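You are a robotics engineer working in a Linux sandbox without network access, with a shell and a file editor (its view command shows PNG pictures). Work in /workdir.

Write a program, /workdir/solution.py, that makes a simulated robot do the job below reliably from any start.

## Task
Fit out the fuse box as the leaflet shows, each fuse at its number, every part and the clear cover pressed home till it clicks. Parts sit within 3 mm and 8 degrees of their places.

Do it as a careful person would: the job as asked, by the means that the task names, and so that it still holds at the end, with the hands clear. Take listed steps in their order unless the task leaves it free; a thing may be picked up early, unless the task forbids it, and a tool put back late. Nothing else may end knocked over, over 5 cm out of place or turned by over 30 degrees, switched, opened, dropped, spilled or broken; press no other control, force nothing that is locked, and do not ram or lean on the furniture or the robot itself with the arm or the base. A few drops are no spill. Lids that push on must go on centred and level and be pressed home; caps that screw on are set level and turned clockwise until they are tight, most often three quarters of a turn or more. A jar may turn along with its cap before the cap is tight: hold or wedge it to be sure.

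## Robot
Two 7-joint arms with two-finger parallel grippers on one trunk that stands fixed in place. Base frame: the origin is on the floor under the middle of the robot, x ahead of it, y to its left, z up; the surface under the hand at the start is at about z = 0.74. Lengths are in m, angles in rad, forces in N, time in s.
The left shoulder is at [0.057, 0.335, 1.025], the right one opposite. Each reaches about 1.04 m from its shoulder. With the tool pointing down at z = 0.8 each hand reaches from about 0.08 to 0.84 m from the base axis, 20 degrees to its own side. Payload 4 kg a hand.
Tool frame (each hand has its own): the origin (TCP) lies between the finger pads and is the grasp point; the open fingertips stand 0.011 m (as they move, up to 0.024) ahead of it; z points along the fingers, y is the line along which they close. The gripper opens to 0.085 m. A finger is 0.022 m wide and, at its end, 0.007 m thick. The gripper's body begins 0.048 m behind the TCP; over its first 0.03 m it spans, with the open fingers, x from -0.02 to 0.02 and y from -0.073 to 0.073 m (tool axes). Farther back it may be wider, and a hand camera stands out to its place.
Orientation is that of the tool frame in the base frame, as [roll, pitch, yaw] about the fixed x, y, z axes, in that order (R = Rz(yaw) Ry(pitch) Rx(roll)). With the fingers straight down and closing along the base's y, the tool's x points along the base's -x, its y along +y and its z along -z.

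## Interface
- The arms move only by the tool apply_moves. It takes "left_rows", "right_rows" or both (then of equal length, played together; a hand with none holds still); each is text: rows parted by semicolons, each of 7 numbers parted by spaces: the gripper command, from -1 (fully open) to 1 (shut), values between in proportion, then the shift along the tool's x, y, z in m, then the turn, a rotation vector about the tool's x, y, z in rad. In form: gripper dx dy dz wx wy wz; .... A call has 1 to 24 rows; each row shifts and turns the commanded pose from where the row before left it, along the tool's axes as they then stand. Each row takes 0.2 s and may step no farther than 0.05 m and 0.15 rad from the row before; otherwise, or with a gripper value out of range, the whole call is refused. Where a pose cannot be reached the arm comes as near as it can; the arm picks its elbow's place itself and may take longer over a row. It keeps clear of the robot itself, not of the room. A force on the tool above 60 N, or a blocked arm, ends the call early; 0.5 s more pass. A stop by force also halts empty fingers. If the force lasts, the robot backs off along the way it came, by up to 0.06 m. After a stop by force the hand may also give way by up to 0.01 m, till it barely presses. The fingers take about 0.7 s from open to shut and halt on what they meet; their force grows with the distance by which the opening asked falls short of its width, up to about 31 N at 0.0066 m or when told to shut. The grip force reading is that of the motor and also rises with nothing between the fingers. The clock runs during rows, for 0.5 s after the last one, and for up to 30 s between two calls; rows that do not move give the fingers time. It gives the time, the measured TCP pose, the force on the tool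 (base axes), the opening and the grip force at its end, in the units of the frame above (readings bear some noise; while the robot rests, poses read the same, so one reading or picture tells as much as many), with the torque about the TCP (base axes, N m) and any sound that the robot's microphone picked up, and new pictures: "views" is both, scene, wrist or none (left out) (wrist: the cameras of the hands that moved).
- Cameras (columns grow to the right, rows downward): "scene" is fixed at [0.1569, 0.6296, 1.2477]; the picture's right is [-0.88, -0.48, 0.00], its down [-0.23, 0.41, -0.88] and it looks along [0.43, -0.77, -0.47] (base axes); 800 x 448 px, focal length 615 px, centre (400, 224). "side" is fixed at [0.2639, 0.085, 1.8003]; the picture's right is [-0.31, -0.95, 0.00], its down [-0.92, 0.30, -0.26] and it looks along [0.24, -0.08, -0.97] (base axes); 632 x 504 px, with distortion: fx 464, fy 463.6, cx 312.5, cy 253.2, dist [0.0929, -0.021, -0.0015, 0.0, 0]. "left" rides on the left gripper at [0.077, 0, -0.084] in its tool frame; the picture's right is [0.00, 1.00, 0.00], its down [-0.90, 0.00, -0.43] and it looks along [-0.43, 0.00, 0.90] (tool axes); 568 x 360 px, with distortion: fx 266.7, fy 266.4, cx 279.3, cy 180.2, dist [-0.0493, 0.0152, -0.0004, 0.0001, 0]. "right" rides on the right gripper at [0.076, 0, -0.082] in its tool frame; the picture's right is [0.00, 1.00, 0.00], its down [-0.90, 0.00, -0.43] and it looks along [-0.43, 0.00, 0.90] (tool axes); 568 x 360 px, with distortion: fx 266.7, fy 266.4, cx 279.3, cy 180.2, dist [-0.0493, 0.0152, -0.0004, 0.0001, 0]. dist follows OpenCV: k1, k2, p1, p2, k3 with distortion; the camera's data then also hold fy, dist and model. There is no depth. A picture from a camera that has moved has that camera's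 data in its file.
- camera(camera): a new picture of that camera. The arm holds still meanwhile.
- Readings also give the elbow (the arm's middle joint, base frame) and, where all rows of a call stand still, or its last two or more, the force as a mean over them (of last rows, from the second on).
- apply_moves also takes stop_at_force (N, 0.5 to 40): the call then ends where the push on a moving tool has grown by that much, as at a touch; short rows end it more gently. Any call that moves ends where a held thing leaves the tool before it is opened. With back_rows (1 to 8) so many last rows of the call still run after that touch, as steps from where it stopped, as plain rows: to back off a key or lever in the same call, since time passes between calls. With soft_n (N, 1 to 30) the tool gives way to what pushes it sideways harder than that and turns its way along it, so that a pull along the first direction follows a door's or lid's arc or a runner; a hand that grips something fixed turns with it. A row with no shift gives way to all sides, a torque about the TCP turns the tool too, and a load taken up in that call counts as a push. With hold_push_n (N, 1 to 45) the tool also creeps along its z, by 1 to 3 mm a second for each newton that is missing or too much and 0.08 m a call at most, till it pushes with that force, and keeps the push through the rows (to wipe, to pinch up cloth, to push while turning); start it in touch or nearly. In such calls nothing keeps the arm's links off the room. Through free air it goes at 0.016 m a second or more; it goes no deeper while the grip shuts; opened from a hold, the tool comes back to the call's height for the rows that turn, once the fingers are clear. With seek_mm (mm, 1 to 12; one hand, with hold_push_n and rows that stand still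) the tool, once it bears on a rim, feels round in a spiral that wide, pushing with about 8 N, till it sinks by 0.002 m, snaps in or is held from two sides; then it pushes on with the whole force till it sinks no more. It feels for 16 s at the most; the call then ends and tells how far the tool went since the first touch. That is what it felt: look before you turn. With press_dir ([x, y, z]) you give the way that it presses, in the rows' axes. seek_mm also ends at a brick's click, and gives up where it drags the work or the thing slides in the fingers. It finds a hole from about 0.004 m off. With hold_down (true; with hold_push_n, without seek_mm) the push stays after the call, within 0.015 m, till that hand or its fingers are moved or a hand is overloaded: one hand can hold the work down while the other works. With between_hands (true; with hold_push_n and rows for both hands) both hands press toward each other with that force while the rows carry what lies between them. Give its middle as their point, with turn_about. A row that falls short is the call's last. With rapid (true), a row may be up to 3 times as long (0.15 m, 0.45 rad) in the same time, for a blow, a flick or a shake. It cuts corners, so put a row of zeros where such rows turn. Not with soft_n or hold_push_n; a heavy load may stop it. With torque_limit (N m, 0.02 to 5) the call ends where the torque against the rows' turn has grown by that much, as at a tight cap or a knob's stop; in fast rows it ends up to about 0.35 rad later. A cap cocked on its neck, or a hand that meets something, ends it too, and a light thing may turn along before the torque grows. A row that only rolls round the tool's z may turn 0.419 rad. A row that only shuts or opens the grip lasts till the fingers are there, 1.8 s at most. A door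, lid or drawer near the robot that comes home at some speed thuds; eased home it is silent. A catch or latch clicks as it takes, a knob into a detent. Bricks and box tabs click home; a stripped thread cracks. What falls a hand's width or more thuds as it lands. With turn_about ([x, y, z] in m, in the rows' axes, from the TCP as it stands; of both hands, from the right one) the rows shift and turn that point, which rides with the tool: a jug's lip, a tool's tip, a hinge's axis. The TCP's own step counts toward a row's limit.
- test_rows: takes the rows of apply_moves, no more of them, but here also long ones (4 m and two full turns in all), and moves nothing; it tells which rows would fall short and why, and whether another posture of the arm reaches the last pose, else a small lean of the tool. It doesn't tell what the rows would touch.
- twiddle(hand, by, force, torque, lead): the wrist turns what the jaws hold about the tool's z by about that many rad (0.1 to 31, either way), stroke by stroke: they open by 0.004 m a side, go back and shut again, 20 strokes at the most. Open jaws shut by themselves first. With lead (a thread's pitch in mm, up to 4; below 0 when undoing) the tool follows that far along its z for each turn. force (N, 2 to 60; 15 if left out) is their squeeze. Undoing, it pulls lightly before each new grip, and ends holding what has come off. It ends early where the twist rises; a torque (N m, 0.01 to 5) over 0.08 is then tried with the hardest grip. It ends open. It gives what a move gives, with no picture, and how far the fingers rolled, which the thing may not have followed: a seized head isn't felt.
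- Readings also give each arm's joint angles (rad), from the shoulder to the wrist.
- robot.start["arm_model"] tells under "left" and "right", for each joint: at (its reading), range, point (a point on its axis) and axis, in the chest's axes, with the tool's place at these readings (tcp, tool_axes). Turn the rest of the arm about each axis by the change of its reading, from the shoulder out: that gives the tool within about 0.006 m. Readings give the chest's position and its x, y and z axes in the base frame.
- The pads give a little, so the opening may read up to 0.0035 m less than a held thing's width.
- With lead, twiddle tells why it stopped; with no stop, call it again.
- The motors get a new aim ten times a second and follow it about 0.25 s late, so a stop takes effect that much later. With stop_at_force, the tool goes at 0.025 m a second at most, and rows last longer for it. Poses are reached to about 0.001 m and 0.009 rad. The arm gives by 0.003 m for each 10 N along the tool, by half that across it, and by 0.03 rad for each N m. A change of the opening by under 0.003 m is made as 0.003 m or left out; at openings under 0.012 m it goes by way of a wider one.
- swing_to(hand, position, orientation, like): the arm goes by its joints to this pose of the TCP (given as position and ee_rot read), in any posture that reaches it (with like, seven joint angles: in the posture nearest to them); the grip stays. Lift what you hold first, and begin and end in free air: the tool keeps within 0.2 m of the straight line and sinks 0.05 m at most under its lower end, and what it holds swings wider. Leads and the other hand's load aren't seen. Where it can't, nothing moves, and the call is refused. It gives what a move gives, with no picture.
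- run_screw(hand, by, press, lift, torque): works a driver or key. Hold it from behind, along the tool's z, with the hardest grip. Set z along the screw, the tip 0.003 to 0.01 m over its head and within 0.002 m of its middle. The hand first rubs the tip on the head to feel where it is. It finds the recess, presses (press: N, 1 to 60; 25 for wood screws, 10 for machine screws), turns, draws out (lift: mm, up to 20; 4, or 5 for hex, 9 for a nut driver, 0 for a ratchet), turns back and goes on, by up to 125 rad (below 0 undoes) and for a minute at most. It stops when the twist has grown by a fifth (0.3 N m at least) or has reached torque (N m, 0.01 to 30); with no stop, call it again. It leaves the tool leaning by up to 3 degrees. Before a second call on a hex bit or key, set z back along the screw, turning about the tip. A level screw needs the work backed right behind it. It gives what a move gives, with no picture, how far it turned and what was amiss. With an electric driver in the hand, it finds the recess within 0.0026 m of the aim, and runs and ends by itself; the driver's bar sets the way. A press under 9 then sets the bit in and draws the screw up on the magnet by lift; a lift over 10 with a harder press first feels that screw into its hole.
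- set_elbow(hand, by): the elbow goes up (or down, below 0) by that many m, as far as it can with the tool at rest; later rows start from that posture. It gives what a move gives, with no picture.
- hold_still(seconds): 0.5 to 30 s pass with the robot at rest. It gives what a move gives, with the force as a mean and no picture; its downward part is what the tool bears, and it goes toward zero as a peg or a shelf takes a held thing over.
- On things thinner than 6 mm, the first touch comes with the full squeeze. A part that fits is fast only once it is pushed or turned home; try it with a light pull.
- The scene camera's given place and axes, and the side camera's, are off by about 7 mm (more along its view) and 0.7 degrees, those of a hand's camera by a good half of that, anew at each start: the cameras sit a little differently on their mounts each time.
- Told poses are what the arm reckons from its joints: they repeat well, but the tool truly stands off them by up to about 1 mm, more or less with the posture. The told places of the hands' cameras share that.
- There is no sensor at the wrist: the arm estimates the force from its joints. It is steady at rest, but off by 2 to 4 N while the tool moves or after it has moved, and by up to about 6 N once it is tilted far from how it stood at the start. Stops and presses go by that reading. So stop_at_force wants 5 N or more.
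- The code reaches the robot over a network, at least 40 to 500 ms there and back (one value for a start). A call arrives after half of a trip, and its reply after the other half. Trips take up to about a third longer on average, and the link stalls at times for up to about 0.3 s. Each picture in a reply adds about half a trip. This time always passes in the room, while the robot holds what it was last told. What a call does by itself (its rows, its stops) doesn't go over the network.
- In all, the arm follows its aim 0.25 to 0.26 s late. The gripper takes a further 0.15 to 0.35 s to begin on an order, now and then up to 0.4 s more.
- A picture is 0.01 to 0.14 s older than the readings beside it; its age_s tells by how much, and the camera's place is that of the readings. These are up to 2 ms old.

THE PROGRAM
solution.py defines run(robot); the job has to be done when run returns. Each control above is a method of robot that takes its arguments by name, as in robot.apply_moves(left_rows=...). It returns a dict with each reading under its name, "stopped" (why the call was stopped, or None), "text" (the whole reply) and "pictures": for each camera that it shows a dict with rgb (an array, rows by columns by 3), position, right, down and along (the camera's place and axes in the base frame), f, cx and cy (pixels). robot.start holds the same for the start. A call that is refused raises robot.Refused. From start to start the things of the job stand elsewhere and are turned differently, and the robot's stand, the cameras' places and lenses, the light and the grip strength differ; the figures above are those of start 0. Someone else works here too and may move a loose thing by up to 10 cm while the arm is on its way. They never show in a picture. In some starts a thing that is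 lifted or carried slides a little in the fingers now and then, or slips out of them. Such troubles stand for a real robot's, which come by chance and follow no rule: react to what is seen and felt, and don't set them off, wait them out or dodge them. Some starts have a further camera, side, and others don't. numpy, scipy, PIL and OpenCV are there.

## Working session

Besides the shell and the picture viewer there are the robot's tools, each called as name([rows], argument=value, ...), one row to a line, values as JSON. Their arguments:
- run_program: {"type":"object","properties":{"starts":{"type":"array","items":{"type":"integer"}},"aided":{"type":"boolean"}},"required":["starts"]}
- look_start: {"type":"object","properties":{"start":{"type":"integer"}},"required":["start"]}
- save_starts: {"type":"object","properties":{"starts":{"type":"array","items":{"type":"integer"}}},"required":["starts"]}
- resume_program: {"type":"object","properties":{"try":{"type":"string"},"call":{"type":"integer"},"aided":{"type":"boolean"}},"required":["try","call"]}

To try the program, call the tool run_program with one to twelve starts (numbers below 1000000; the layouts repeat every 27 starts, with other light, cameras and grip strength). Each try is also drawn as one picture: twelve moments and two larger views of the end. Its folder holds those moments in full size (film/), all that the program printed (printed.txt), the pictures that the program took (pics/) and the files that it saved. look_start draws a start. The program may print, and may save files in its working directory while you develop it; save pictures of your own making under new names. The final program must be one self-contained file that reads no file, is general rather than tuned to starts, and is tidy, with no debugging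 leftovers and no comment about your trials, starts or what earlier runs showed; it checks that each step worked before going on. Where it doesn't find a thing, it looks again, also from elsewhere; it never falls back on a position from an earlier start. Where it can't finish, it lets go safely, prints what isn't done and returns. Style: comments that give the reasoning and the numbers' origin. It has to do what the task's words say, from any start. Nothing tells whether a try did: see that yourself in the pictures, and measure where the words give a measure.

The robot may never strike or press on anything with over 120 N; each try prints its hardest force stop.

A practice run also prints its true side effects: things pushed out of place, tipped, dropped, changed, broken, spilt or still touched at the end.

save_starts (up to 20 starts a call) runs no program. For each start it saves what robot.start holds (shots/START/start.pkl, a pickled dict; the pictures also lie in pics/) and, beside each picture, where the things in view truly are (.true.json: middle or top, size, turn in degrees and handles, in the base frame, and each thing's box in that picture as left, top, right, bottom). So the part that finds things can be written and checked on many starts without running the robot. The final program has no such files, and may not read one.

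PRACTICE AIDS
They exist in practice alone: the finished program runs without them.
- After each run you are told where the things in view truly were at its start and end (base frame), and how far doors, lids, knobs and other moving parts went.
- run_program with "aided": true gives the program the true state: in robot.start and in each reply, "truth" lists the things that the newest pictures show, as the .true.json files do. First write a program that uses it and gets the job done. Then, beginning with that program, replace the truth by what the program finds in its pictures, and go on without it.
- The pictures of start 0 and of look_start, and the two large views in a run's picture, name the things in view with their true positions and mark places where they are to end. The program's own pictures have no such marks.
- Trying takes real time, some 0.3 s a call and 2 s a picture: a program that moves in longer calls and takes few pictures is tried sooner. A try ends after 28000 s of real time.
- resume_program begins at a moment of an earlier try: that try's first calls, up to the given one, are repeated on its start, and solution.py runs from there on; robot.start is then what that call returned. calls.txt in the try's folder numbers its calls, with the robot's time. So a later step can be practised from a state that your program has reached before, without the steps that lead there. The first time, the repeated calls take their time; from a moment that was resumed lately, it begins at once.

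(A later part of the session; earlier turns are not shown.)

```bash
cd /workdir && sed -n 1,330p src/h_work.py
```

```text
# ---------------------------------------------------------------- the job

# The leaflet's steps in order: what goes in, the middle of its socket's top, and how far above
# that the part's foot is when it is home (mm).
STEPS = [*zip((BLACK_RELAY, WHITE_RELAY, WHITE_RELAY, BLACK_RELAY), RELAY_SOCKETS, [-4.4] * 4),
         (FLASHER, FLASHER_SLOT, 0.7), (IGNITER, IGNITER_SOCKET, 2), (DIODE, DIODE_SLOT, 2),
         *zip((FUSES[amps] for amps in (30, 15, 10, 5, 20, 10, 3, 15)), FUSE_SLOTS, [0.7] * 8),
         (COVER, (0, 0, 0), -6.5)]
ATTEMPTS = 10


class Fitter:
    """Does the job. Either hand fetches a part and lays it in front of the box with its pins to the
    left; the right hand picks it up from there and puts it in."""

    def __init__(self, robot):
        self.left, self.right = self.hands = Hand(robot, "left"), Hand(robot, "right")
        self.bench = None
        self.last_seen = {}         # for each kind, where a search begins
        self.failed = []            # tool poses of the grips that did not bring their part away

    # ------------------------------------------------------------ getting about

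    def obstacles(self, hand, but=None):
        other = self.right if hand is self.left else self.left
        unknown = Shape.spans(((150, 1200), (-900, 900), (700, 800)))     # nothing loose is 60 mm tall
        known = unknown if self.bench is None else self.bench.fixtures() + self.bench.clutter(but)
        return known + other.shape().moved(other.pose)

    def hands_for(self, point):
        """Both hands, the better one for this point first. The right one does all that it reaches with ease."""
        easy = np.linalg.norm((point - self.right.shoulder)[:2]) < 0.62
        return (self.right, self.left) if easy or point[1] < 0 else (self.left, self.right)

    def arrive(self, hand, goal, then=()):
        """Brings the hand to the goal, with the other one out of the way. Gives whether it could."""
        if not hand.in_reach(np.array([goal, *then])).all():
            return False
        for other in self.hands:
            if other is not hand and not other.at(other.rest):
                other.park(self.obstacles(other))
        obstacles = self.obstacles(hand)
        return hand.shape().gaps(goal, obstacles)[0] > 2 * MM and hand.reach(goal, obstacles, then)

    def first_reached(self, hand, options):
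        """Tries the options, each a goal and the poses after it, and again with the arm untwisted."""
        for _ in range(2):
            for number, (goal, *then) in enumerate(options):
                if self.arrive(hand, goal, then):
                    return number
            hand.park(self.obstacles(hand))
        return None

    def park(self):
        for hand in self.hands:
            hand.park(self.obstacles(hand))
        return True

    # ------------------------------------------------------------ looking

    def view_of(self, hand, target, distance, yaw, lean):
        """A picture of the target from that side (degrees, for the right hand; mirrored for the left), or None."""
        goal = looking_at(target, distance, -hand.side * yaw * DEG, lean * DEG)
        return hand.look() if self.arrive(hand, goal) else None

    def find_box(self):
        """Finds the box, and with it calibrates both cameras."""
        self.park()
        for x, y in grid((0.58, 0.43, 0.7), (-0.05, 0.15, -0.25)):
            view = self.view_of(self.right, np.array([x, y, TABLE]), 0.32, -180, -30)
            match, box = spot_box(view) if view else (0, None)
            if match > 0.45:        # the box matches by 0.55 to 0.7, anything else by 0.35 at most
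                break
        else:
            raise Setback("it is not to be found")
        rough = frame(np.r_[box[:2, 3], TABLE + BOX_HEIGHT], turn_of(box))
        for hand in (self.right, self.left):
            views = []
            for distance in (0.19, 0.24):
                for yaw, lean in ((-270, 20), (-270, -10), (-180, -25), (-180, -50), (-90, -45), (-90, -10), (0, -5)):
                    view = self.view_of(hand, place(rough, (0.035, -0.04, 0)), distance, yaw, lean)
                    views += [view] if view else []
                box = calibrate(hand, views, rough)
                if box is not None:
                    break
                hand.park(self.obstacles(hand))
            else:
                raise Setback("too few pictures show it clearly")
            self.bench = self.bench or Bench(box, [kind for kind, _, _ in STEPS])
            rough = frame(np.r_[box[:2, 3], TABLE + BOX_HEIGHT], turn_of(box))
            hand.bias = hand.bias + box[:3, 3] - self.bench.box[:3, 3]
            hand.read(hand.reply)
        return True

    def survey_view(self, spot, again=False):
        """A picture from 0.3 m above the spot, by the hand on that side; the second time from elsewhere."""
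        hand = self.hands_for(np.r_[spot, TABLE])[0]
        sides = [(-180, -22), (-180, -40), (-90, -25)] if spot[0] > 0.5 else [(-90, -25), (0, -20), (-180, -10)]
        for yaw, lean in sides[again:]:
            view = self.view_of(hand, np.r_[spot, TABLE], 0.3, yaw, lean)
            if view:
                return [view]
        return []

    def survey(self):
        """Finds the leaflet and the loose parts."""
        views = []
        for spot in ((0.58, 0.12), (0.75, 0.12), (0.75, 0.36), (0.58, 0.36), (0.4, 0.36), (0.4, 0.12), (0.4, -0.1), (0.4, -0.33),
                     (0.4, -0.56), (0.58, -0.56), (0.75, -0.56), (0.75, -0.33), (0.58, -0.33), (0.58, -0.1), (0.75, -0.1)):
            views += self.survey_view(spot)
        if not self.bench.find_leaflet(views):
            for spot in grid([0.78], (-0.25, 0, 0.25)):
                views += self.survey_view(spot, again=True)
            self.bench.find_leaflet(views)
        self.bench.notice(views)
        return True

    def locate(self, kind):
        """A loose part of this kind whose pose can be relied on. If none is known, the whole table is
        searched twice, from different sides and beginning where one was last seen."""
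        spots = grid((0.36, 0.48, 0.6, 0.74), np.arange(-0.6, 0.5, 0.2))
        last, refuted = self.last_seen.get(kind, self.bench.box[:3, 3])[:2], []
        spots = [last, *spots[np.linalg.norm(spots - last, axis=1).argsort()]]

        def candidates():
            return [part for part in self.bench.loose if part.kind is kind
                    and not (part.needs_a_look and any(np.linalg.norm(part.middle - at) < 0.012 for at in refuted))]

        for again, spot in itertools.product((False, True), spots):
            while candidates():
                part = min(candidates(), key=lambda part: np.linalg.norm(part.middle[:2] - last) - part.quality)
                if not part.needs_a_look:
                    return part
                refuted.append(part.middle)
                self.inspect(part)
            self.bench.notice(self.survey_view(spot, again), wanted=kind)
        return None

    def inspect(self, part):
        """Looks at the part closely from three sides."""
        middle, views = part.middle, []
        hand = self.hands_for(middle)[0]
        sides = [*grid(np.arange(-315, 1, 45), (10, -55)), (-180, -25), (-90, -25), (-180, -45), (-135, -40), (-225, -40)]
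        goals = [looking_at(middle, 0.18, yaw * DEG, lean * DEG) for yaw, lean in sides]
        fixtures = self.bench.fixtures() + self.bench.clutter(part)
        goals = [goal for goal in goals if not fixtures.hides(middle[None] + 2 * MM * Z, (goal @ CAMERA)[:3, 3])[0]]

        if part.kind is FLASHER:        # its blades show from that end and from the sides only
            goals = [goal for goal in goals if (goal @ CAMERA)[:3, 2] @ part.pose[:3, 2] > -0.25]

        def likeness(goal):
            # The first view is to face the pins, each further one to differ from those before.
            sight = (goal @ CAMERA)[:3, 2]
            alike = max((sight @ view.pose[:3, 2] for view in views), default=-sight @ part.pose[:3, 2])
            return alike + 0.03 * apart(goal, hand.pose)[1]

        while goals and len(views) < 3:
            if self.arrive(hand, goals.pop(np.argmin([likeness(goal) for goal in goals]))):
                views.append(hand.look())
        self.bench.settle(part, views)

    # ------------------------------------------------------------ picking up and putting down

    def approach(self, hand, part, grips):
        """Brings the open hand before the first of the grips that it can reach, and looks at the part
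        from there. Gives that grip, as the part now lies."""
        hand.asked = grips[0][1]
        number = self.first_reached(hand, [(tool @ BACK_OFF, tool) for tool, _ in grips])
        if number is None:
            return None
        tool, opening = grips[number]
        hand.move(tool @ BACK_OFF, opening=opening)
        view, before = hand.look(), part.pose
        self.last_seen[part.kind] = part.middle
        if not part.track(view, self.bench):
            part.pose = before
            part.doubt()
            raise Setback("it does not lie as was thought")
        tool = part.pose @ inverse(before) @ tool
        self.bench.notice([view], part)        # its neighbours may have been moved
        if hand.shape().gaps(tool, self.bench.clutter(part))[0] < -2 * MM:
            raise Setback("something has come in the way")
        part.doubt()        # from here on the fingers may shift it
        return tool

    def grip(self, hand, part):
        """Shuts the fingers on the part and checks that they hold it. Notes how it sits in them."""
        kind = part.kind
        hand.move(opening=0)
        pose, level = (inverse(hand.pose) @ pose for pose in (part.pose, level_pose(part)))
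        axis = np.abs(level[1, :3]).argmax()
        squaring = np.cross(level[:3, axis] * np.sign(level[1, axis]), Y)
        # The squeeze turns the part square to the pads, or some of the way: the opening tells how far.
        for share in (1, 0.75, 0.5, 0.25, 0):
            turn = frame(pose[:3, 3], squaring * share) @ frame(-pose[:3, 3])
            spans = place(turn @ level, kind.shape.corners())[:, 1]
            if -3.5 * MM < hand.opening - np.ptp(spans) < 2 * MM:
                break
        else:
            hand.move(opening=max(np.ptp(spans), hand.opening) + SIDE_ROOM)
            raise Setback("the fingers did not close on it as planned")
        hand.kind, hand.held = kind, shifted(turn @ pose, -Y * (spans.min() + spans.max()) / 2)
        hand.taken_at = hand.pose
        self.bench.loose.remove(part)

    def let_go(self, hand, rise):
        hand.kind = hand.held = None
        hand.move(opening=hand.opening + 2 * 4 * MM)
        hand.rise(rise)

    def fetch(self, part):
        """Takes the part wherever it lies and lays it ready for the right hand."""
        obstacles, plans = self.bench.clutter(part) + self.bench.furniture(), []
        for hand in self.hands_for(part.middle):
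            grips = fetching_grips(part, hand, obstacles, self.failed)
            plans += [(grips[0][0] + len(plans), hand, grips)] if grips else []
            if plans and plans[0][0] < 3.5:     # as good as a grip gets
                break
        for _, hand, grips in sorted(plans, key=lambda plan: plan[0]):
            tool = self.approach(hand, part, [grip[1:] for grip in grips])
            if tool is not None:
                break
        else:
            part.doubt()
            raise Setback("no hand can get at it")
        self.failed.append(tool)
        over = shifted(tool, Z * 2 * MM)
        hand.move(over @ frame(-Z * min(0.025, part.kind.radius)))
        if not hand.touch_down(tool, over):
            raise Setback("the fingers met something on the way down")
        self.grip(hand, part)
        hand.rise(0.045)
        self.failed.pop()
        self.lay_down(hand)

    def stages(self, kind):
        """(cost, pose) of the free places before the box where the right hand could pick up such a part."""
        hand = self.right
        x, y, heading = grid(np.arange(-0.21, -0.1, 0.02), np.arange(-0.24, 0.22, 0.03), (0, -20, 20)).T
        height = (kind.height if kind is COVER else kind.thickness) / 2
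        axes = self.bench.box @ frame(np.c_[x, y, np.full(len(x), height - BOX_HEIGHT)], np.outer(heading * DEG, Z))
        poses = axes @ ready_pose(kind, (0, 0, 0), np.eye(4))
        tools = poses @ seating_grip(kind)
        things = self.bench.clutter() + self.bench.furniture()
        shape = finger_shape(kind.width + 2 * SIDE_ROOM, kind.width) + HAND_BODY
        room = np.minimum(shape.gaps(tools, things, 0.02), kind.shape.gaps(poses, things, 0.045) - 0.025)
        costs = (np.hypot(axes[:, 0, 3] - 0.42, axes[:, 1, 3] - 0.05) * 8 + np.abs(heading) / 40 + (0.02 - room) * 100
                 + RANDOM.uniform(0, 0.3, len(x)))
        return [(costs[k], axes[k]) for k in costs.argsort() if room[k] > 3 * MM and hand.in_reach(tools[k], 0.04)]

    def lay_down(self, hand):
        """Lays the held part on a free place, and looks how it came to lie."""
        kind, shape, options = hand.kind, hand.shape(), []
        for (cost, stage), (effort, lean), turn in itertools.product(self.stages(kind)[:8], laying_leans(kind, hand.held),
                                                                     (0, -90, 90, 180)):
            tool = pointing_down((0, 0, 0), 0, lean)
            pose = tool @ hand.held
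            tool = stage @ frame(turn=Z * turn * DEG) @ inverse(frame(pose[:3, 3]) @ level_axes(pose)) @ tool
            bearing = finger_shape(hand.opening) + kind.shape.moved(hand.held)
            low = bearing.moved(tool).corners()[:, 2].min()
            if kind is FLASHER and cant(kind, pose) < 10 * DEG:
                low = min(finger_shape(hand.opening).moved(tool).corners()[:, 2].min(), stage[2, 3] - kind.width / 2)
            tool = shifted(tool, Z * (self.bench.table - low))
            options.append((cost + effort + 5 * (turn != 0), tool))
        things = self.bench.clutter() + self.bench.furniture()
        tools = [tool for _, tool in sorted(options, key=lambda option: option[0])
                 if hand.in_reach(tool) and shape.gaps(tool, things)[0] > 8 * MM][:24] + [hand.taken_at]
        number = self.first_reached(hand, [(shifted(tool, Z * 0.03), tool) for tool in tools])
        if number is None:
            raise Setback("there is no place to put it down")
        hand.move(shifted(tools[number], Z * 6 * MM))
        hand.touch_down(tools[number])
        self.last_seen[kind] = (hand.pose @ hand.held)[:3, 3]
        self.let_go(hand, 0.055)
        self.bench.notice([hand.look()])

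    def pick(self, part):
        """Takes the part in the seating grip. Gives False, and leaves it, where it doesn't lie ready for that."""
        hand, kind = self.right, part.kind
        if not part.lies_free:
            return False
        axes = level_axes(part.pose)
        axes = axes @ HALF_TURN if kind is COVER and axes[1, 1] < 0 else axes
        tool, opening = ready_pose(kind, part.middle, axes) @ seating_grip(kind), kind.width + 2 * SIDE_ROOM
        things = self.bench.clutter(part) + self.bench.furniture()
        room = (finger_shape(opening, kind.width) + HAND_BODY).gaps([tool, tool @ BACK_OFF], things).min()
        if axes[1, 1] < 0.6 or room < 2 * MM or not hand.in_reach(tool, 0.02):
            return False
        tool = self.approach(hand, part, [(tool, opening)])
        if tool is None:
            return False
        hand.move(shifted(tool, Z * 6 * MM))
        if kind is COVER:
            hand.move(tool)
        elif not hand.touch_down(tool):
            raise Setback("the fingers met something on the way down")
        self.grip(hand, part)
        if kind is not COVER:
            corner = place(hand.pose, (-PAD_HALF_WIDTH, 0, tip_reach(kind.width)))
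            pose = hand.pose @ hand.held
            hand.held = inverse(hand.pose) @ shifted(pose, Z * (corner[2] + kind.thickness / 2 - pose[2, 3]))
        hand.rise(0.045)
        return True

    # ------------------------------------------------------------ putting in

    def insert(self, home):
        """Pushes the held part into its socket till it clicks, or as far as the grip allows."""
        hand, kind = self.right, self.right.kind
        travel = 22 * MM if kind is COVER else kind.pin_length
        # Of the two ways round, the one with the camera to the right and toward the robot comes first.
        tools = sorted((pose @ inverse(hand.held) for pose in (home, home @ HALF_TURN)), key=lambda tool: tool[:2, 0].sum())
        tools = [tool for tool in tools if HAND_BODY.gaps(tool, self.obstacles(hand))[0] > MM]
        # The part is turned upright before the box, where there is room.
        over, back = Z * (travel + 0.03), X * (self.bench.box[0, 3] - 0.11 - home[0, 3])
        number = self.first_reached(hand, [(shifted(tool, over + back), shifted(tool, over), tool) for tool in tools])
        if number is None or self.first_reached(hand, [(shifted(tools[number], over), tools[number])]) is None:
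            raise Setback("the arm cannot reach the socket")
        tool = tools[number]

        def wiggle(force, turn=0):
            middle = frame(home[:3, 3], Z * turn * DEG) @ shifted(hand.pose, -home[:3, 3])
            swing = np.minimum(2 * MM, kind.size / 6)      # a thin part would twist in the fingers
            hand.push(force, *[shifted(middle, swing * way) for way in compass(12)], middle)

        def height():
            return hand.pose[2, 3] - tool[2, 3]
```

```bash
cd /workdir && sed -n 330,440p src/h_work.py; cat src/g_grips.py src/f_bench.py
```

```text
        # The sockets' funnels catch pins that come 1.3 mm off, so places that far round the middle are tried too.
        hand.clicked = False
        for number, aside in enumerate([0 * X, *1.5 * MM * compass(3, RANDOM.uniform(0, 2 * np.pi))]):
            aim = shifted(tool, aside - 0.5 * MM * X + Z * (travel + 3.5 * MM))
            hand.move(aim, step=0.01)
            hand.move(aim)      # a second, short move takes up what friction left of the first
            hand.push(7, steer=0)
            hand.push(kind.force)
            for turn in (0, 4, 4, -12, -4) if kind is FLASHER else (0,):      # its blades' direction is known least well
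                if not hand.clicked:
                    wiggle(kind.force, turn)
            if not hand.clicked and height() < 0.75 * travel:
                wiggle(1.4 * kind.force)
            if hand.clicked or number > 0 and height() < 2.5 * MM:
                return
            hand.rise(travel + 0.01 - height())
        hand.move(shifted(tool, over), shifted(tool, over + back))
        raise Setback("it does not go in")

    def press(self, kind, home):
        """Presses on the part's top with the shut fingertips. Gives whether it has clicked and is down."""
        hand = self.right
        tool = pointing_down(place(home, Z * kind.height / 2) + Z * tip_reach(0), turn_of(self.bench.box)[2] + np.pi / 2)
        hand.asked = 0
        for force in (16, 30, 30):
            hand.move(*sweep(hand.pose, shifted(tool, Z * 0.025)))
            hand.move(shifted(tool, Z * 6 * MM))
            hand.push(force)
            # A part that is home reads within 1.7 mm of its height; one that stands in its funnel, 3.5 mm higher.
            down = hand.pose[2, 3] < tool[2, 3] + 2.5 * MM
            hand.rise(0.045)
            if hand.clicked and down:
                return True
        return False

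    def take_back(self, kind, tool, held):
        """Takes hold of the part again where it was let go, and draws it out of its socket."""
        hand = self.right
        hand.asked = kind.width + 2 * 4 * MM
        hand.move(*sweep(hand.pose, shifted(tool, Z * 0.04)))
        hand.move(tool, step=4 * MM, stop_at_force=7)
        hand.move(opening=0)
        if abs(hand.opening - kind.width) < 3 * MM:
            hand.kind, hand.held = kind, held
        else:
            hand.move(opening=max(hand.opening, kind.width) + 2 * 4 * MM)
        hand.rise(0.05)

    def seat(self, kind, home):
        """One attempt at getting a part of this kind home. Gives False where there is no such part."""
        for _ in range(4):
            part = self.locate(kind)
            if part is None:
                return False
            if self.pick(part):
                break
            self.fetch(part)
        else:
            raise Setback("it will not lie ready")
        self.insert(home)
        tool, held = self.right.pose, self.right.held
        self.let_go(self.right, kind.height)
        if not self.press(kind, home):
            self.take_back(kind, tool, held)
            raise Setback("it did not click home")
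        self.bench.seat(kind, home)
        return True

    # ------------------------------------------------------------ the whole job

    def persist(self, name, step):
        """Tries a step again after each setback, with the hands emptied and clear of the work.
        Gives whether it was done."""
        for _ in range(ATTEMPTS):
            try:
                for hand in self.hands:
                    if hand.pose[2, 3] < 0.83:
                        hand.rise(0.04)
                    if hand.kind:
                        self.lay_down(hand)
                return step()
            except Setback as setback:
                print(f"{name}: {setback}")
                if setback.lost:
                    self.last_seen.update([setback.lost])
        return False

    def fit_out(self, steps=STEPS):
        """Does the leaflet's steps in order. Gives the names of the parts that are not in."""
        missing = []
        for kind, socket, foot in steps:
            home = self.bench.box @ frame(np.array(socket) * MM + Z * (foot * MM + kind.height / 2))
            # The cover stays off while a fuse is missing under it.
            held_up = kind is COVER and any(fuse.name in missing for fuse in FUSES.values())
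            if held_up or not self.persist(kind.name, functools.partial(self.seat, kind, home)):
                missing.append(kind.name)
        return missing


def run(robot):
    fitter = Fitter(robot)
    if fitter.persist("fuse box", fitter.find_box) and fitter.persist("survey", fitter.survey):
        missing = fitter.fit_out()
        print("Not fitted: " + ", ".join(missing) if missing else "All parts are fitted and have clicked home.")
    else:
        print("Nothing is fitted: the fuse box and its parts could not be made out.")
    fitter.persist("parking", fitter.park)


# ---------------------------------------------------------------- ways to grip

# The parts lie on their sides and go in upright. The hand can lean about 60 degrees with its camera
# on top before it meets the table, so it picks at 60 and is left with 30 for putting in.
SEATING_LEAN = 30 * DEG
BACK_OFF = frame(-Z * 0.055)        # from here the grasp point is in the middle of the hand's picture
SIDE_ROOM = 6 * MM                  # between each open finger and the part


def seating_grip(kind):
    """The tool's pose in the frame of a part that is to be put in. For a part that lies with its y
    axis down, one corner of each fingertip is on the table."""
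    tool = pointing_down((0, 0, 0), np.pi / 2, 0 if kind is COVER else SEATING_LEAN)
    corner = np.array([0, PAD_HALF_WIDTH if kind is COVER else kind.thickness / 2, kind.grip - kind.height / 2])
    return shifted(tool, corner - place(tool, (-PAD_HALF_WIDTH, 0, tip_reach(kind.width))))


def ready_pose(kind, middle, axes):
    """A part's pose as seating_grip wants it, from its middle and its level axes."""
    return frame(middle) @ axes @ (UPRIGHT if kind is COVER else FLAT @ HALF_TURN)


def cant(kind, poses):
    """How far each pose is tilted from lying flat or, for the cover, from standing."""
    up = poses[..., 2, :3]
    level = up[..., 2] if kind is COVER else np.hypot(up[..., 0], up[..., 1]) if kind is FLASHER else np.abs(up[..., 1])
    return np.arccos(np.clip(level, -1, 1))


def laying_leans(kind, held):
    """(cost, lean) for the two best leans of the hand for putting down what it holds like this.
    A part that is let go within 45 degrees of flat topples flat."""
    leans = np.arange(-60, 46, 2.5)
    cants = cant(kind, frame(turn=np.outer(np.pi - leans * DEG, Y)) @ held) / DEG
    costs = np.where(cants < 45, cants / 10, 7) + np.abs(leans) / 30
    gentle = np.where(np.abs(leans) <= max(0, abs(leans[costs.argmin()]) - 20), costs, np.inf)
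    return [(costs[k], leans[k] * DEG) for k in {costs.argmin(), gentle.argmin()}]


def level_pose(part):
    """The part's pose; for the flasher, which is round, the one whose x axis is level."""
    roll = np.arctan2(-part.pose[2, 0], part.pose[2, 1]) if part.kind is FLASHER else 0
    return part.pose @ frame(turn=Z * roll)


def holds(part, hand, failed):
    """For each direction from which the hand could pinch two opposite faces of the part: the costs
    and the tool's poses for several places and depths, the part's width, and its span between the fingers."""
    kind, pose = part.kind, level_pose(part)
    cloud = place(pose, kind.cloud)
    low, high = np.sort(kind.body.moved(pose).corners()[:, 2])[[0, -1]]
    # The fingertips go down to the body's lowest point, or less far; a tall part is taken by its top 22 mm.
    asides, lifts = grid(np.array([0, -4, 4, -8, 8, -11, 11]) * MM, np.array([0.3, 1.5, 3, 5, 8, 12]) * MM).T
    levels = max(low, high - 0.022) + lifts
    for axis, flip in itertools.product(range(3), (-1, 1)):
        across = flip * pose[:3, axis]
        along = cloud @ across
        width, faces = np.ptp(along), [cloud[side * along > (side * along).max() - 0.1 * MM] for side in (-1, 1)]
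        if abs(across[2]) > 0.72 or width > FULL_OPENING - 3 * SIDE_ROOM:
            continue
        down, upright = unit(across * across[2] - Z), frame(part.middle)
        upright[:3, :3] = np.transpose([np.cross(across, down), across, down])
        for lean in (0, -20, 20, -40, 40):
            square = upright @ frame(turn=Y * lean * DEG)
            effort = min(laying_leans(kind, inverse(square) @ pose))[0] + abs(lean) / 60 + (axis == 2)
            # Beside a wall or far out, the hand may have to come askew. The squeeze then turns the part.
            for skew, tilt in grid((0, -18, 18, -35, 35), (0, -12, 12)):
                tool = frame(part.middle, Z * skew * DEG) @ shifted(square, -part.middle) @ frame(turn=X * tilt * DEG)
                spans = place(inverse(tool), kind.shape.moved(pose).corners())[:, 1]
                if not hand.in_reach(tool, 0.004) or np.ptp(spans) > FULL_OPENING - 2 * SIDE_ROOM:
                    continue
                ends = spans.min() - 2 * SIDE_ROOM, spans.max() + 2 * SIDE_ROOM
                tips = place(tool, grid((-PAD_HALF_WIDTH, PAD_HALF_WIDTH), ends, [0]))
                depths = (levels - tips[:, 2].min() - asides * tool[2, 0]) / tool[2, 2]
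                # A good grip has much of each face under its pad, and evenly about the part's middle.
                shares, offset = 1, 0
                for x, _, z in (place(inverse(tool), face).T for face in faces):
                    inside = (np.abs(x - asides[:, None]) < PAD_HALF_WIDTH) & (z < depths[:, None] - 0.5 * MM)
                    shares = np.minimum(shares, inside.mean(1) * max(1, np.ptp(x) / (2 * PAD_HALF_WIDTH)))
                    offset = offset + inside @ x / np.maximum(inside.sum(1), 1) / 2
                again = sum(np.linalg.norm(old[:3, 3] - part.middle) < 0.05 and abs(old[:3, 1] @ tool[:3, 1]) > 0.9
                            and old[:3, 2] @ tool[:3, 2] > 0.9 for old in failed)
                costs = (np.interp(shares, (0.1, 0.35, 1), (9, 3.3, 0)) + np.abs(offset) / (4 * MM)
                         + effort + abs(skew) / 14 + abs(tilt) / 8 + 2 * again)
                firm = shares > (0.6 if kind is FLASHER else 0.45 if axis == 2 else 0.12)
                steps = np.c_[asides, np.full(len(asides), sum(ends) / 2), depths - tip_reach(width)][firm]
                if firm.any():
                    yield costs[firm], tool @ frame(steps), width, np.ptp(spans)


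def fetching_grips(part, hand, obstacles, failed):
    """(cost, tool pose, opening) of the best grips that are clear of the obstacles, cheapest first.
    Those that are like one of the failed tool poses cost more."""
    near, grips = obstacles.near(part.middle, 0.3), []
    for costs, tools, width, span in sorted(holds(part, hand, failed), key=lambda hold: hold[0].min()):
        if len(grips) == 16 and costs.min() > grips[-1][0]:
            break
        best = (np.inf,)
        # Room between the fingers and the part, room round the fingers (mm), and the cost of having so little.
        for inside, outside, narrow in ((6, 4, 0), (4.5, 2.5, 0.6), (3, 1.5, 1.6), (2, 0.5, 3.2)):
            opening = span + 2 * inside * MM
            shape = finger_shape(opening, width).grown(np.array([outside, outside, 0]) * MM) + HAND_BODY.grown(2 * MM)
            totals = np.where(shape.gaps(tools, near, MM) > 0, costs + narrow, np.inf)
            best = min(best, (totals.min(), tools[totals.argmin()], opening), key=lambda grip: grip[0])
            if best[0] < costs.min() + narrow + 0.6:
                break
        if np.isfinite(best[0]):
            grips = sorted([*grips, best], key=lambda grip: grip[0])[:16]
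    return grips


# ---------------------------------------------------------------- the bench

LEAFLET_WIDTH, LEAFLET_HEIGHT, LEAFLET_LEAN = 0.424, 0.30, 25 * DEG


class Bench:
    """All that is known of the table: the box with its fixtures, the leaflet and the loose parts."""

    def __init__(self, box, unseated):
        self.box, self.table = box, box[2, 3] - BOX_HEIGHT
        self.leaflet, self.loose = Shape(), []
        self.seated, self.unseated = [], unseated       # (kind, pose) of the parts that are in; the others' kinds

    def seat(self, kind, pose):
        self.seated.append((kind, pose))
        self.unseated.remove(kind)
        self.loose = [part for part in self.loose if part.kind in self.unseated]

    def furniture(self):
        """All that stays in place on the table."""
        return sum((kind.body.moved(pose) for kind, pose in self.seated), (HARDWARE + RACKS).moved(self.box)) + self.leaflet

    def fixtures(self):
        return self.furniture() + TABLE_TOP.moved(self.box)

    def clutter(self, but=None):
        return sum((part.shape() for part in self.loose if part is not but), Shape())

    def lookalikes(self, view, colours):
        """The known things that may show one of these colours."""
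        known = [((HOUSING + BOLTS + CABLE).moved(self.box), NEUTRAL), (PLATE.moved(self.box), NEUTRAL | dict(blue=1))]
        known += [(kind.body.moved(pose), kind.colours | NEUTRAL) for kind, pose in self.seated]
        alike = sum((shape for shape, shown in known if set(shown) & set(colours)), Shape())
        return (alike + view.fingers + self.leaflet).grown(1.2 * MM)

    def find_leaflet(self, views):
        """Finds its lower edge: the longest straight line behind the box where wood gives way to paper."""
        xs, ys = np.arange(self.box[0, 3] + 0.125, 1.05, 2 * MM), np.arange(-0.7, 0.7, 4 * MM)
        points = []
        for view in views:
            wood, paper = (view.plan(view.shows(names), frame(Z * TABLE), xs, ys) > 0.5
                           for names in (dict(wood=1), dict(white=1, grey=1)))
            rows, columns = np.nonzero(wood[:-4] & paper[2:-2] & paper[4:])
            edge = np.c_[xs[rows + 1], ys[columns], np.full(len(rows), TABLE)]
            points.append(edge[view.sees(edge)])
        points, lines = np.concatenate(points), []
        for yaw in np.arange(-30, 30, 0.5) * DEG:
            local = place(frame(turn=-Z * yaw), points)
            counts, bounds = np.histogram(local[:, 0], np.arange(0.3, 1.4, 4 * MM))
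            lines.append((counts.max(), yaw, local[np.abs(local[:, 0] - bounds[counts.argmax()] - 2 * MM) < 4 * MM]))
        count, yaw, line = max(lines, key=lambda entry: entry[0])
        if count < 50:
            return False
        # Of the points on that line, those of the leaflet are the most that its width can span.
        along = np.sort(line[:, 1])
        ends = np.searchsorted(along, along + LEAFLET_WIDTH + 4 * MM)
        first = (ends - np.arange(len(along))).argmax()
        a, b = along[first], along[ends[first] - 1]
        foot = frame(turn=Z * yaw) @ frame((np.median(line[:, 0]), (a + b) / 2, TABLE))
        half = max(LEAFLET_WIDTH - (b - a) / 2, LEAFLET_WIDTH / 2) + 3 * MM
        # It stands like a tent, so all that is behind its face counts as solid.
        face = foot @ frame(turn=Y * LEAFLET_LEAN) @ frame((0.11, 0, LEAFLET_HEIGHT / 2))
        self.leaflet = Shape(face, (0.11, half, LEAFLET_HEIGHT / 2))
        return True

    def blobs(self, view, wanted):
        """(kind, place, rating) for each patch in the view that has a kind's colour, about its size
        and, but for the wanted kind, wood round it."""
        pitch = 2 * MM
        xs, ys = (np.arange(-0.3, 0.3, pitch) + at for at in view.eye[:2])
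        points = np.stack(np.meshgrid(xs, ys, TABLE, indexing="ij"), -1)[:, :, 0]
        spots = np.float32(view.pixels(points))
        inside = ((spots > 1) & (spots < view.size - 2)).all(-1)
        wood = cv2.remap(view.shows(dict(wood=1)), spots, None, cv2.INTER_LINEAR) * inside
        for kind in dict.fromkeys(self.unseated):
            colour = cv2.remap(view.shows(kind.colours), spots, None, cv2.INTER_LINEAR) * inside
            shown = colour > 0.3
            colour[shown] *= ~self.lookalikes(view, kind.colours).grown(MM).hides(points[shown], view.eye)
            core = np.ones((int(kind.size.min() * 0.45 / pitch) + 1,) * 2)
            _, labels, stats, centres = cv2.connectedComponentsWithStats(
                cv2.morphologyEx(np.uint8(colour > 0.42), cv2.MORPH_OPEN, core))
            faces = np.prod(kind.size) / kind.size
            areas = stats[:, cv2.CC_STAT_AREA] * pitch ** 2
            least = faces.max() if kind is COVER or kind is FLASHER else faces.min()
            for label in np.flatnonzero((0.35 * least < areas) & (areas < 2 * faces.sum())):
                patch = labels == label
                near, far = (cv2.dilate(np.uint8(patch), np.ones((size, size))) for size in (5, 15))
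                on_wood = kind is wanted or wood[far > near].mean() > 0.2
                if colour[patch].mean() - 2 * colour[far > near].mean() < 0.45 or not on_wood:
                    continue
                column, row = centres[label]
                ray = np.array([[xs[0] + row * pitch, ys[0] + column * pitch, TABLE]]) - view.eye
                raised = self.fixtures().moved(frame(Z * max(kind.size.min() / 2, 5 * MM)))
                middle = view.eye + ray[0] * raised.depths(view.eye, ray).min()
                if view.faces(middle):
                    yield kind, middle, view.rating(middle)

    def notice(self, views, but=None, wanted=None):
        """Brings the list of loose parts up to date with these views. A wanted kind may also claim
        what has passed for another kind so far; a close look has to settle that."""
        for part in [part for part in self.loose if part is not but]:
            sights = [Sight(view, part.kind, part.middle, self) for view in views if view.faces(part.middle)]
            area, quality = part.standing_out(sights) if sights else (0, 1)
            if area > 0.6 * part.area and quality < 0.4:
                self.loose.remove(part)

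        def claims(kind):
            return [part for part in self.loose if kind is not wanted or part.kind is kind or part.inspected]

        found = []
        blobs = [blob for view in views for blob in self.blobs(view, wanted)]
        for kind, middle, _ in sorted(blobs, key=lambda blob: blob[2]):
            known = claims(kind) + [part for part in found if part.kind is kind and part.quality > PLAUSIBLE]
            if not any(part.shape().near(middle, 4 * MM).poses.size for part in known):
                found.append(Part(kind, middle, views, self))
        # Where two guesses claim one patch, the one that explains more of it wins.
        for part in sorted(found, key=lambda part: -part.score):
            if part.quality > PLAUSIBLE and not any(map(part.overlaps, claims(part.kind))):
                if any(map(part.overlaps, self.loose)):
                    part.doubt()
                self.loose.append(part)

    def settle(self, part, views):
        """Replaces a guess by what these close views show in its place. Gives that part, or None."""
        self.loose.remove(part)
        if not any(view.faces(part.middle) for view in views):
            return None
        rivals = [kind for group in LOOKALIKES if part.kind in group for kind in group if kind in self.unseated]
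        kind = max(rivals, key=lambda kind: Part(kind, part.middle, views, self).score) if rivals[1:] else part.kind
        found = Part(kind, part.middle, views, self, careful=True)
        if found.quality > PLAUSIBLE and np.linalg.norm(found.middle - part.middle) < kind.radius:
            self.loose = [other for other in self.loose if not found.overlaps(other)] + [found]
        else:
            found = None
        self.notice(views, found)
        return found
```

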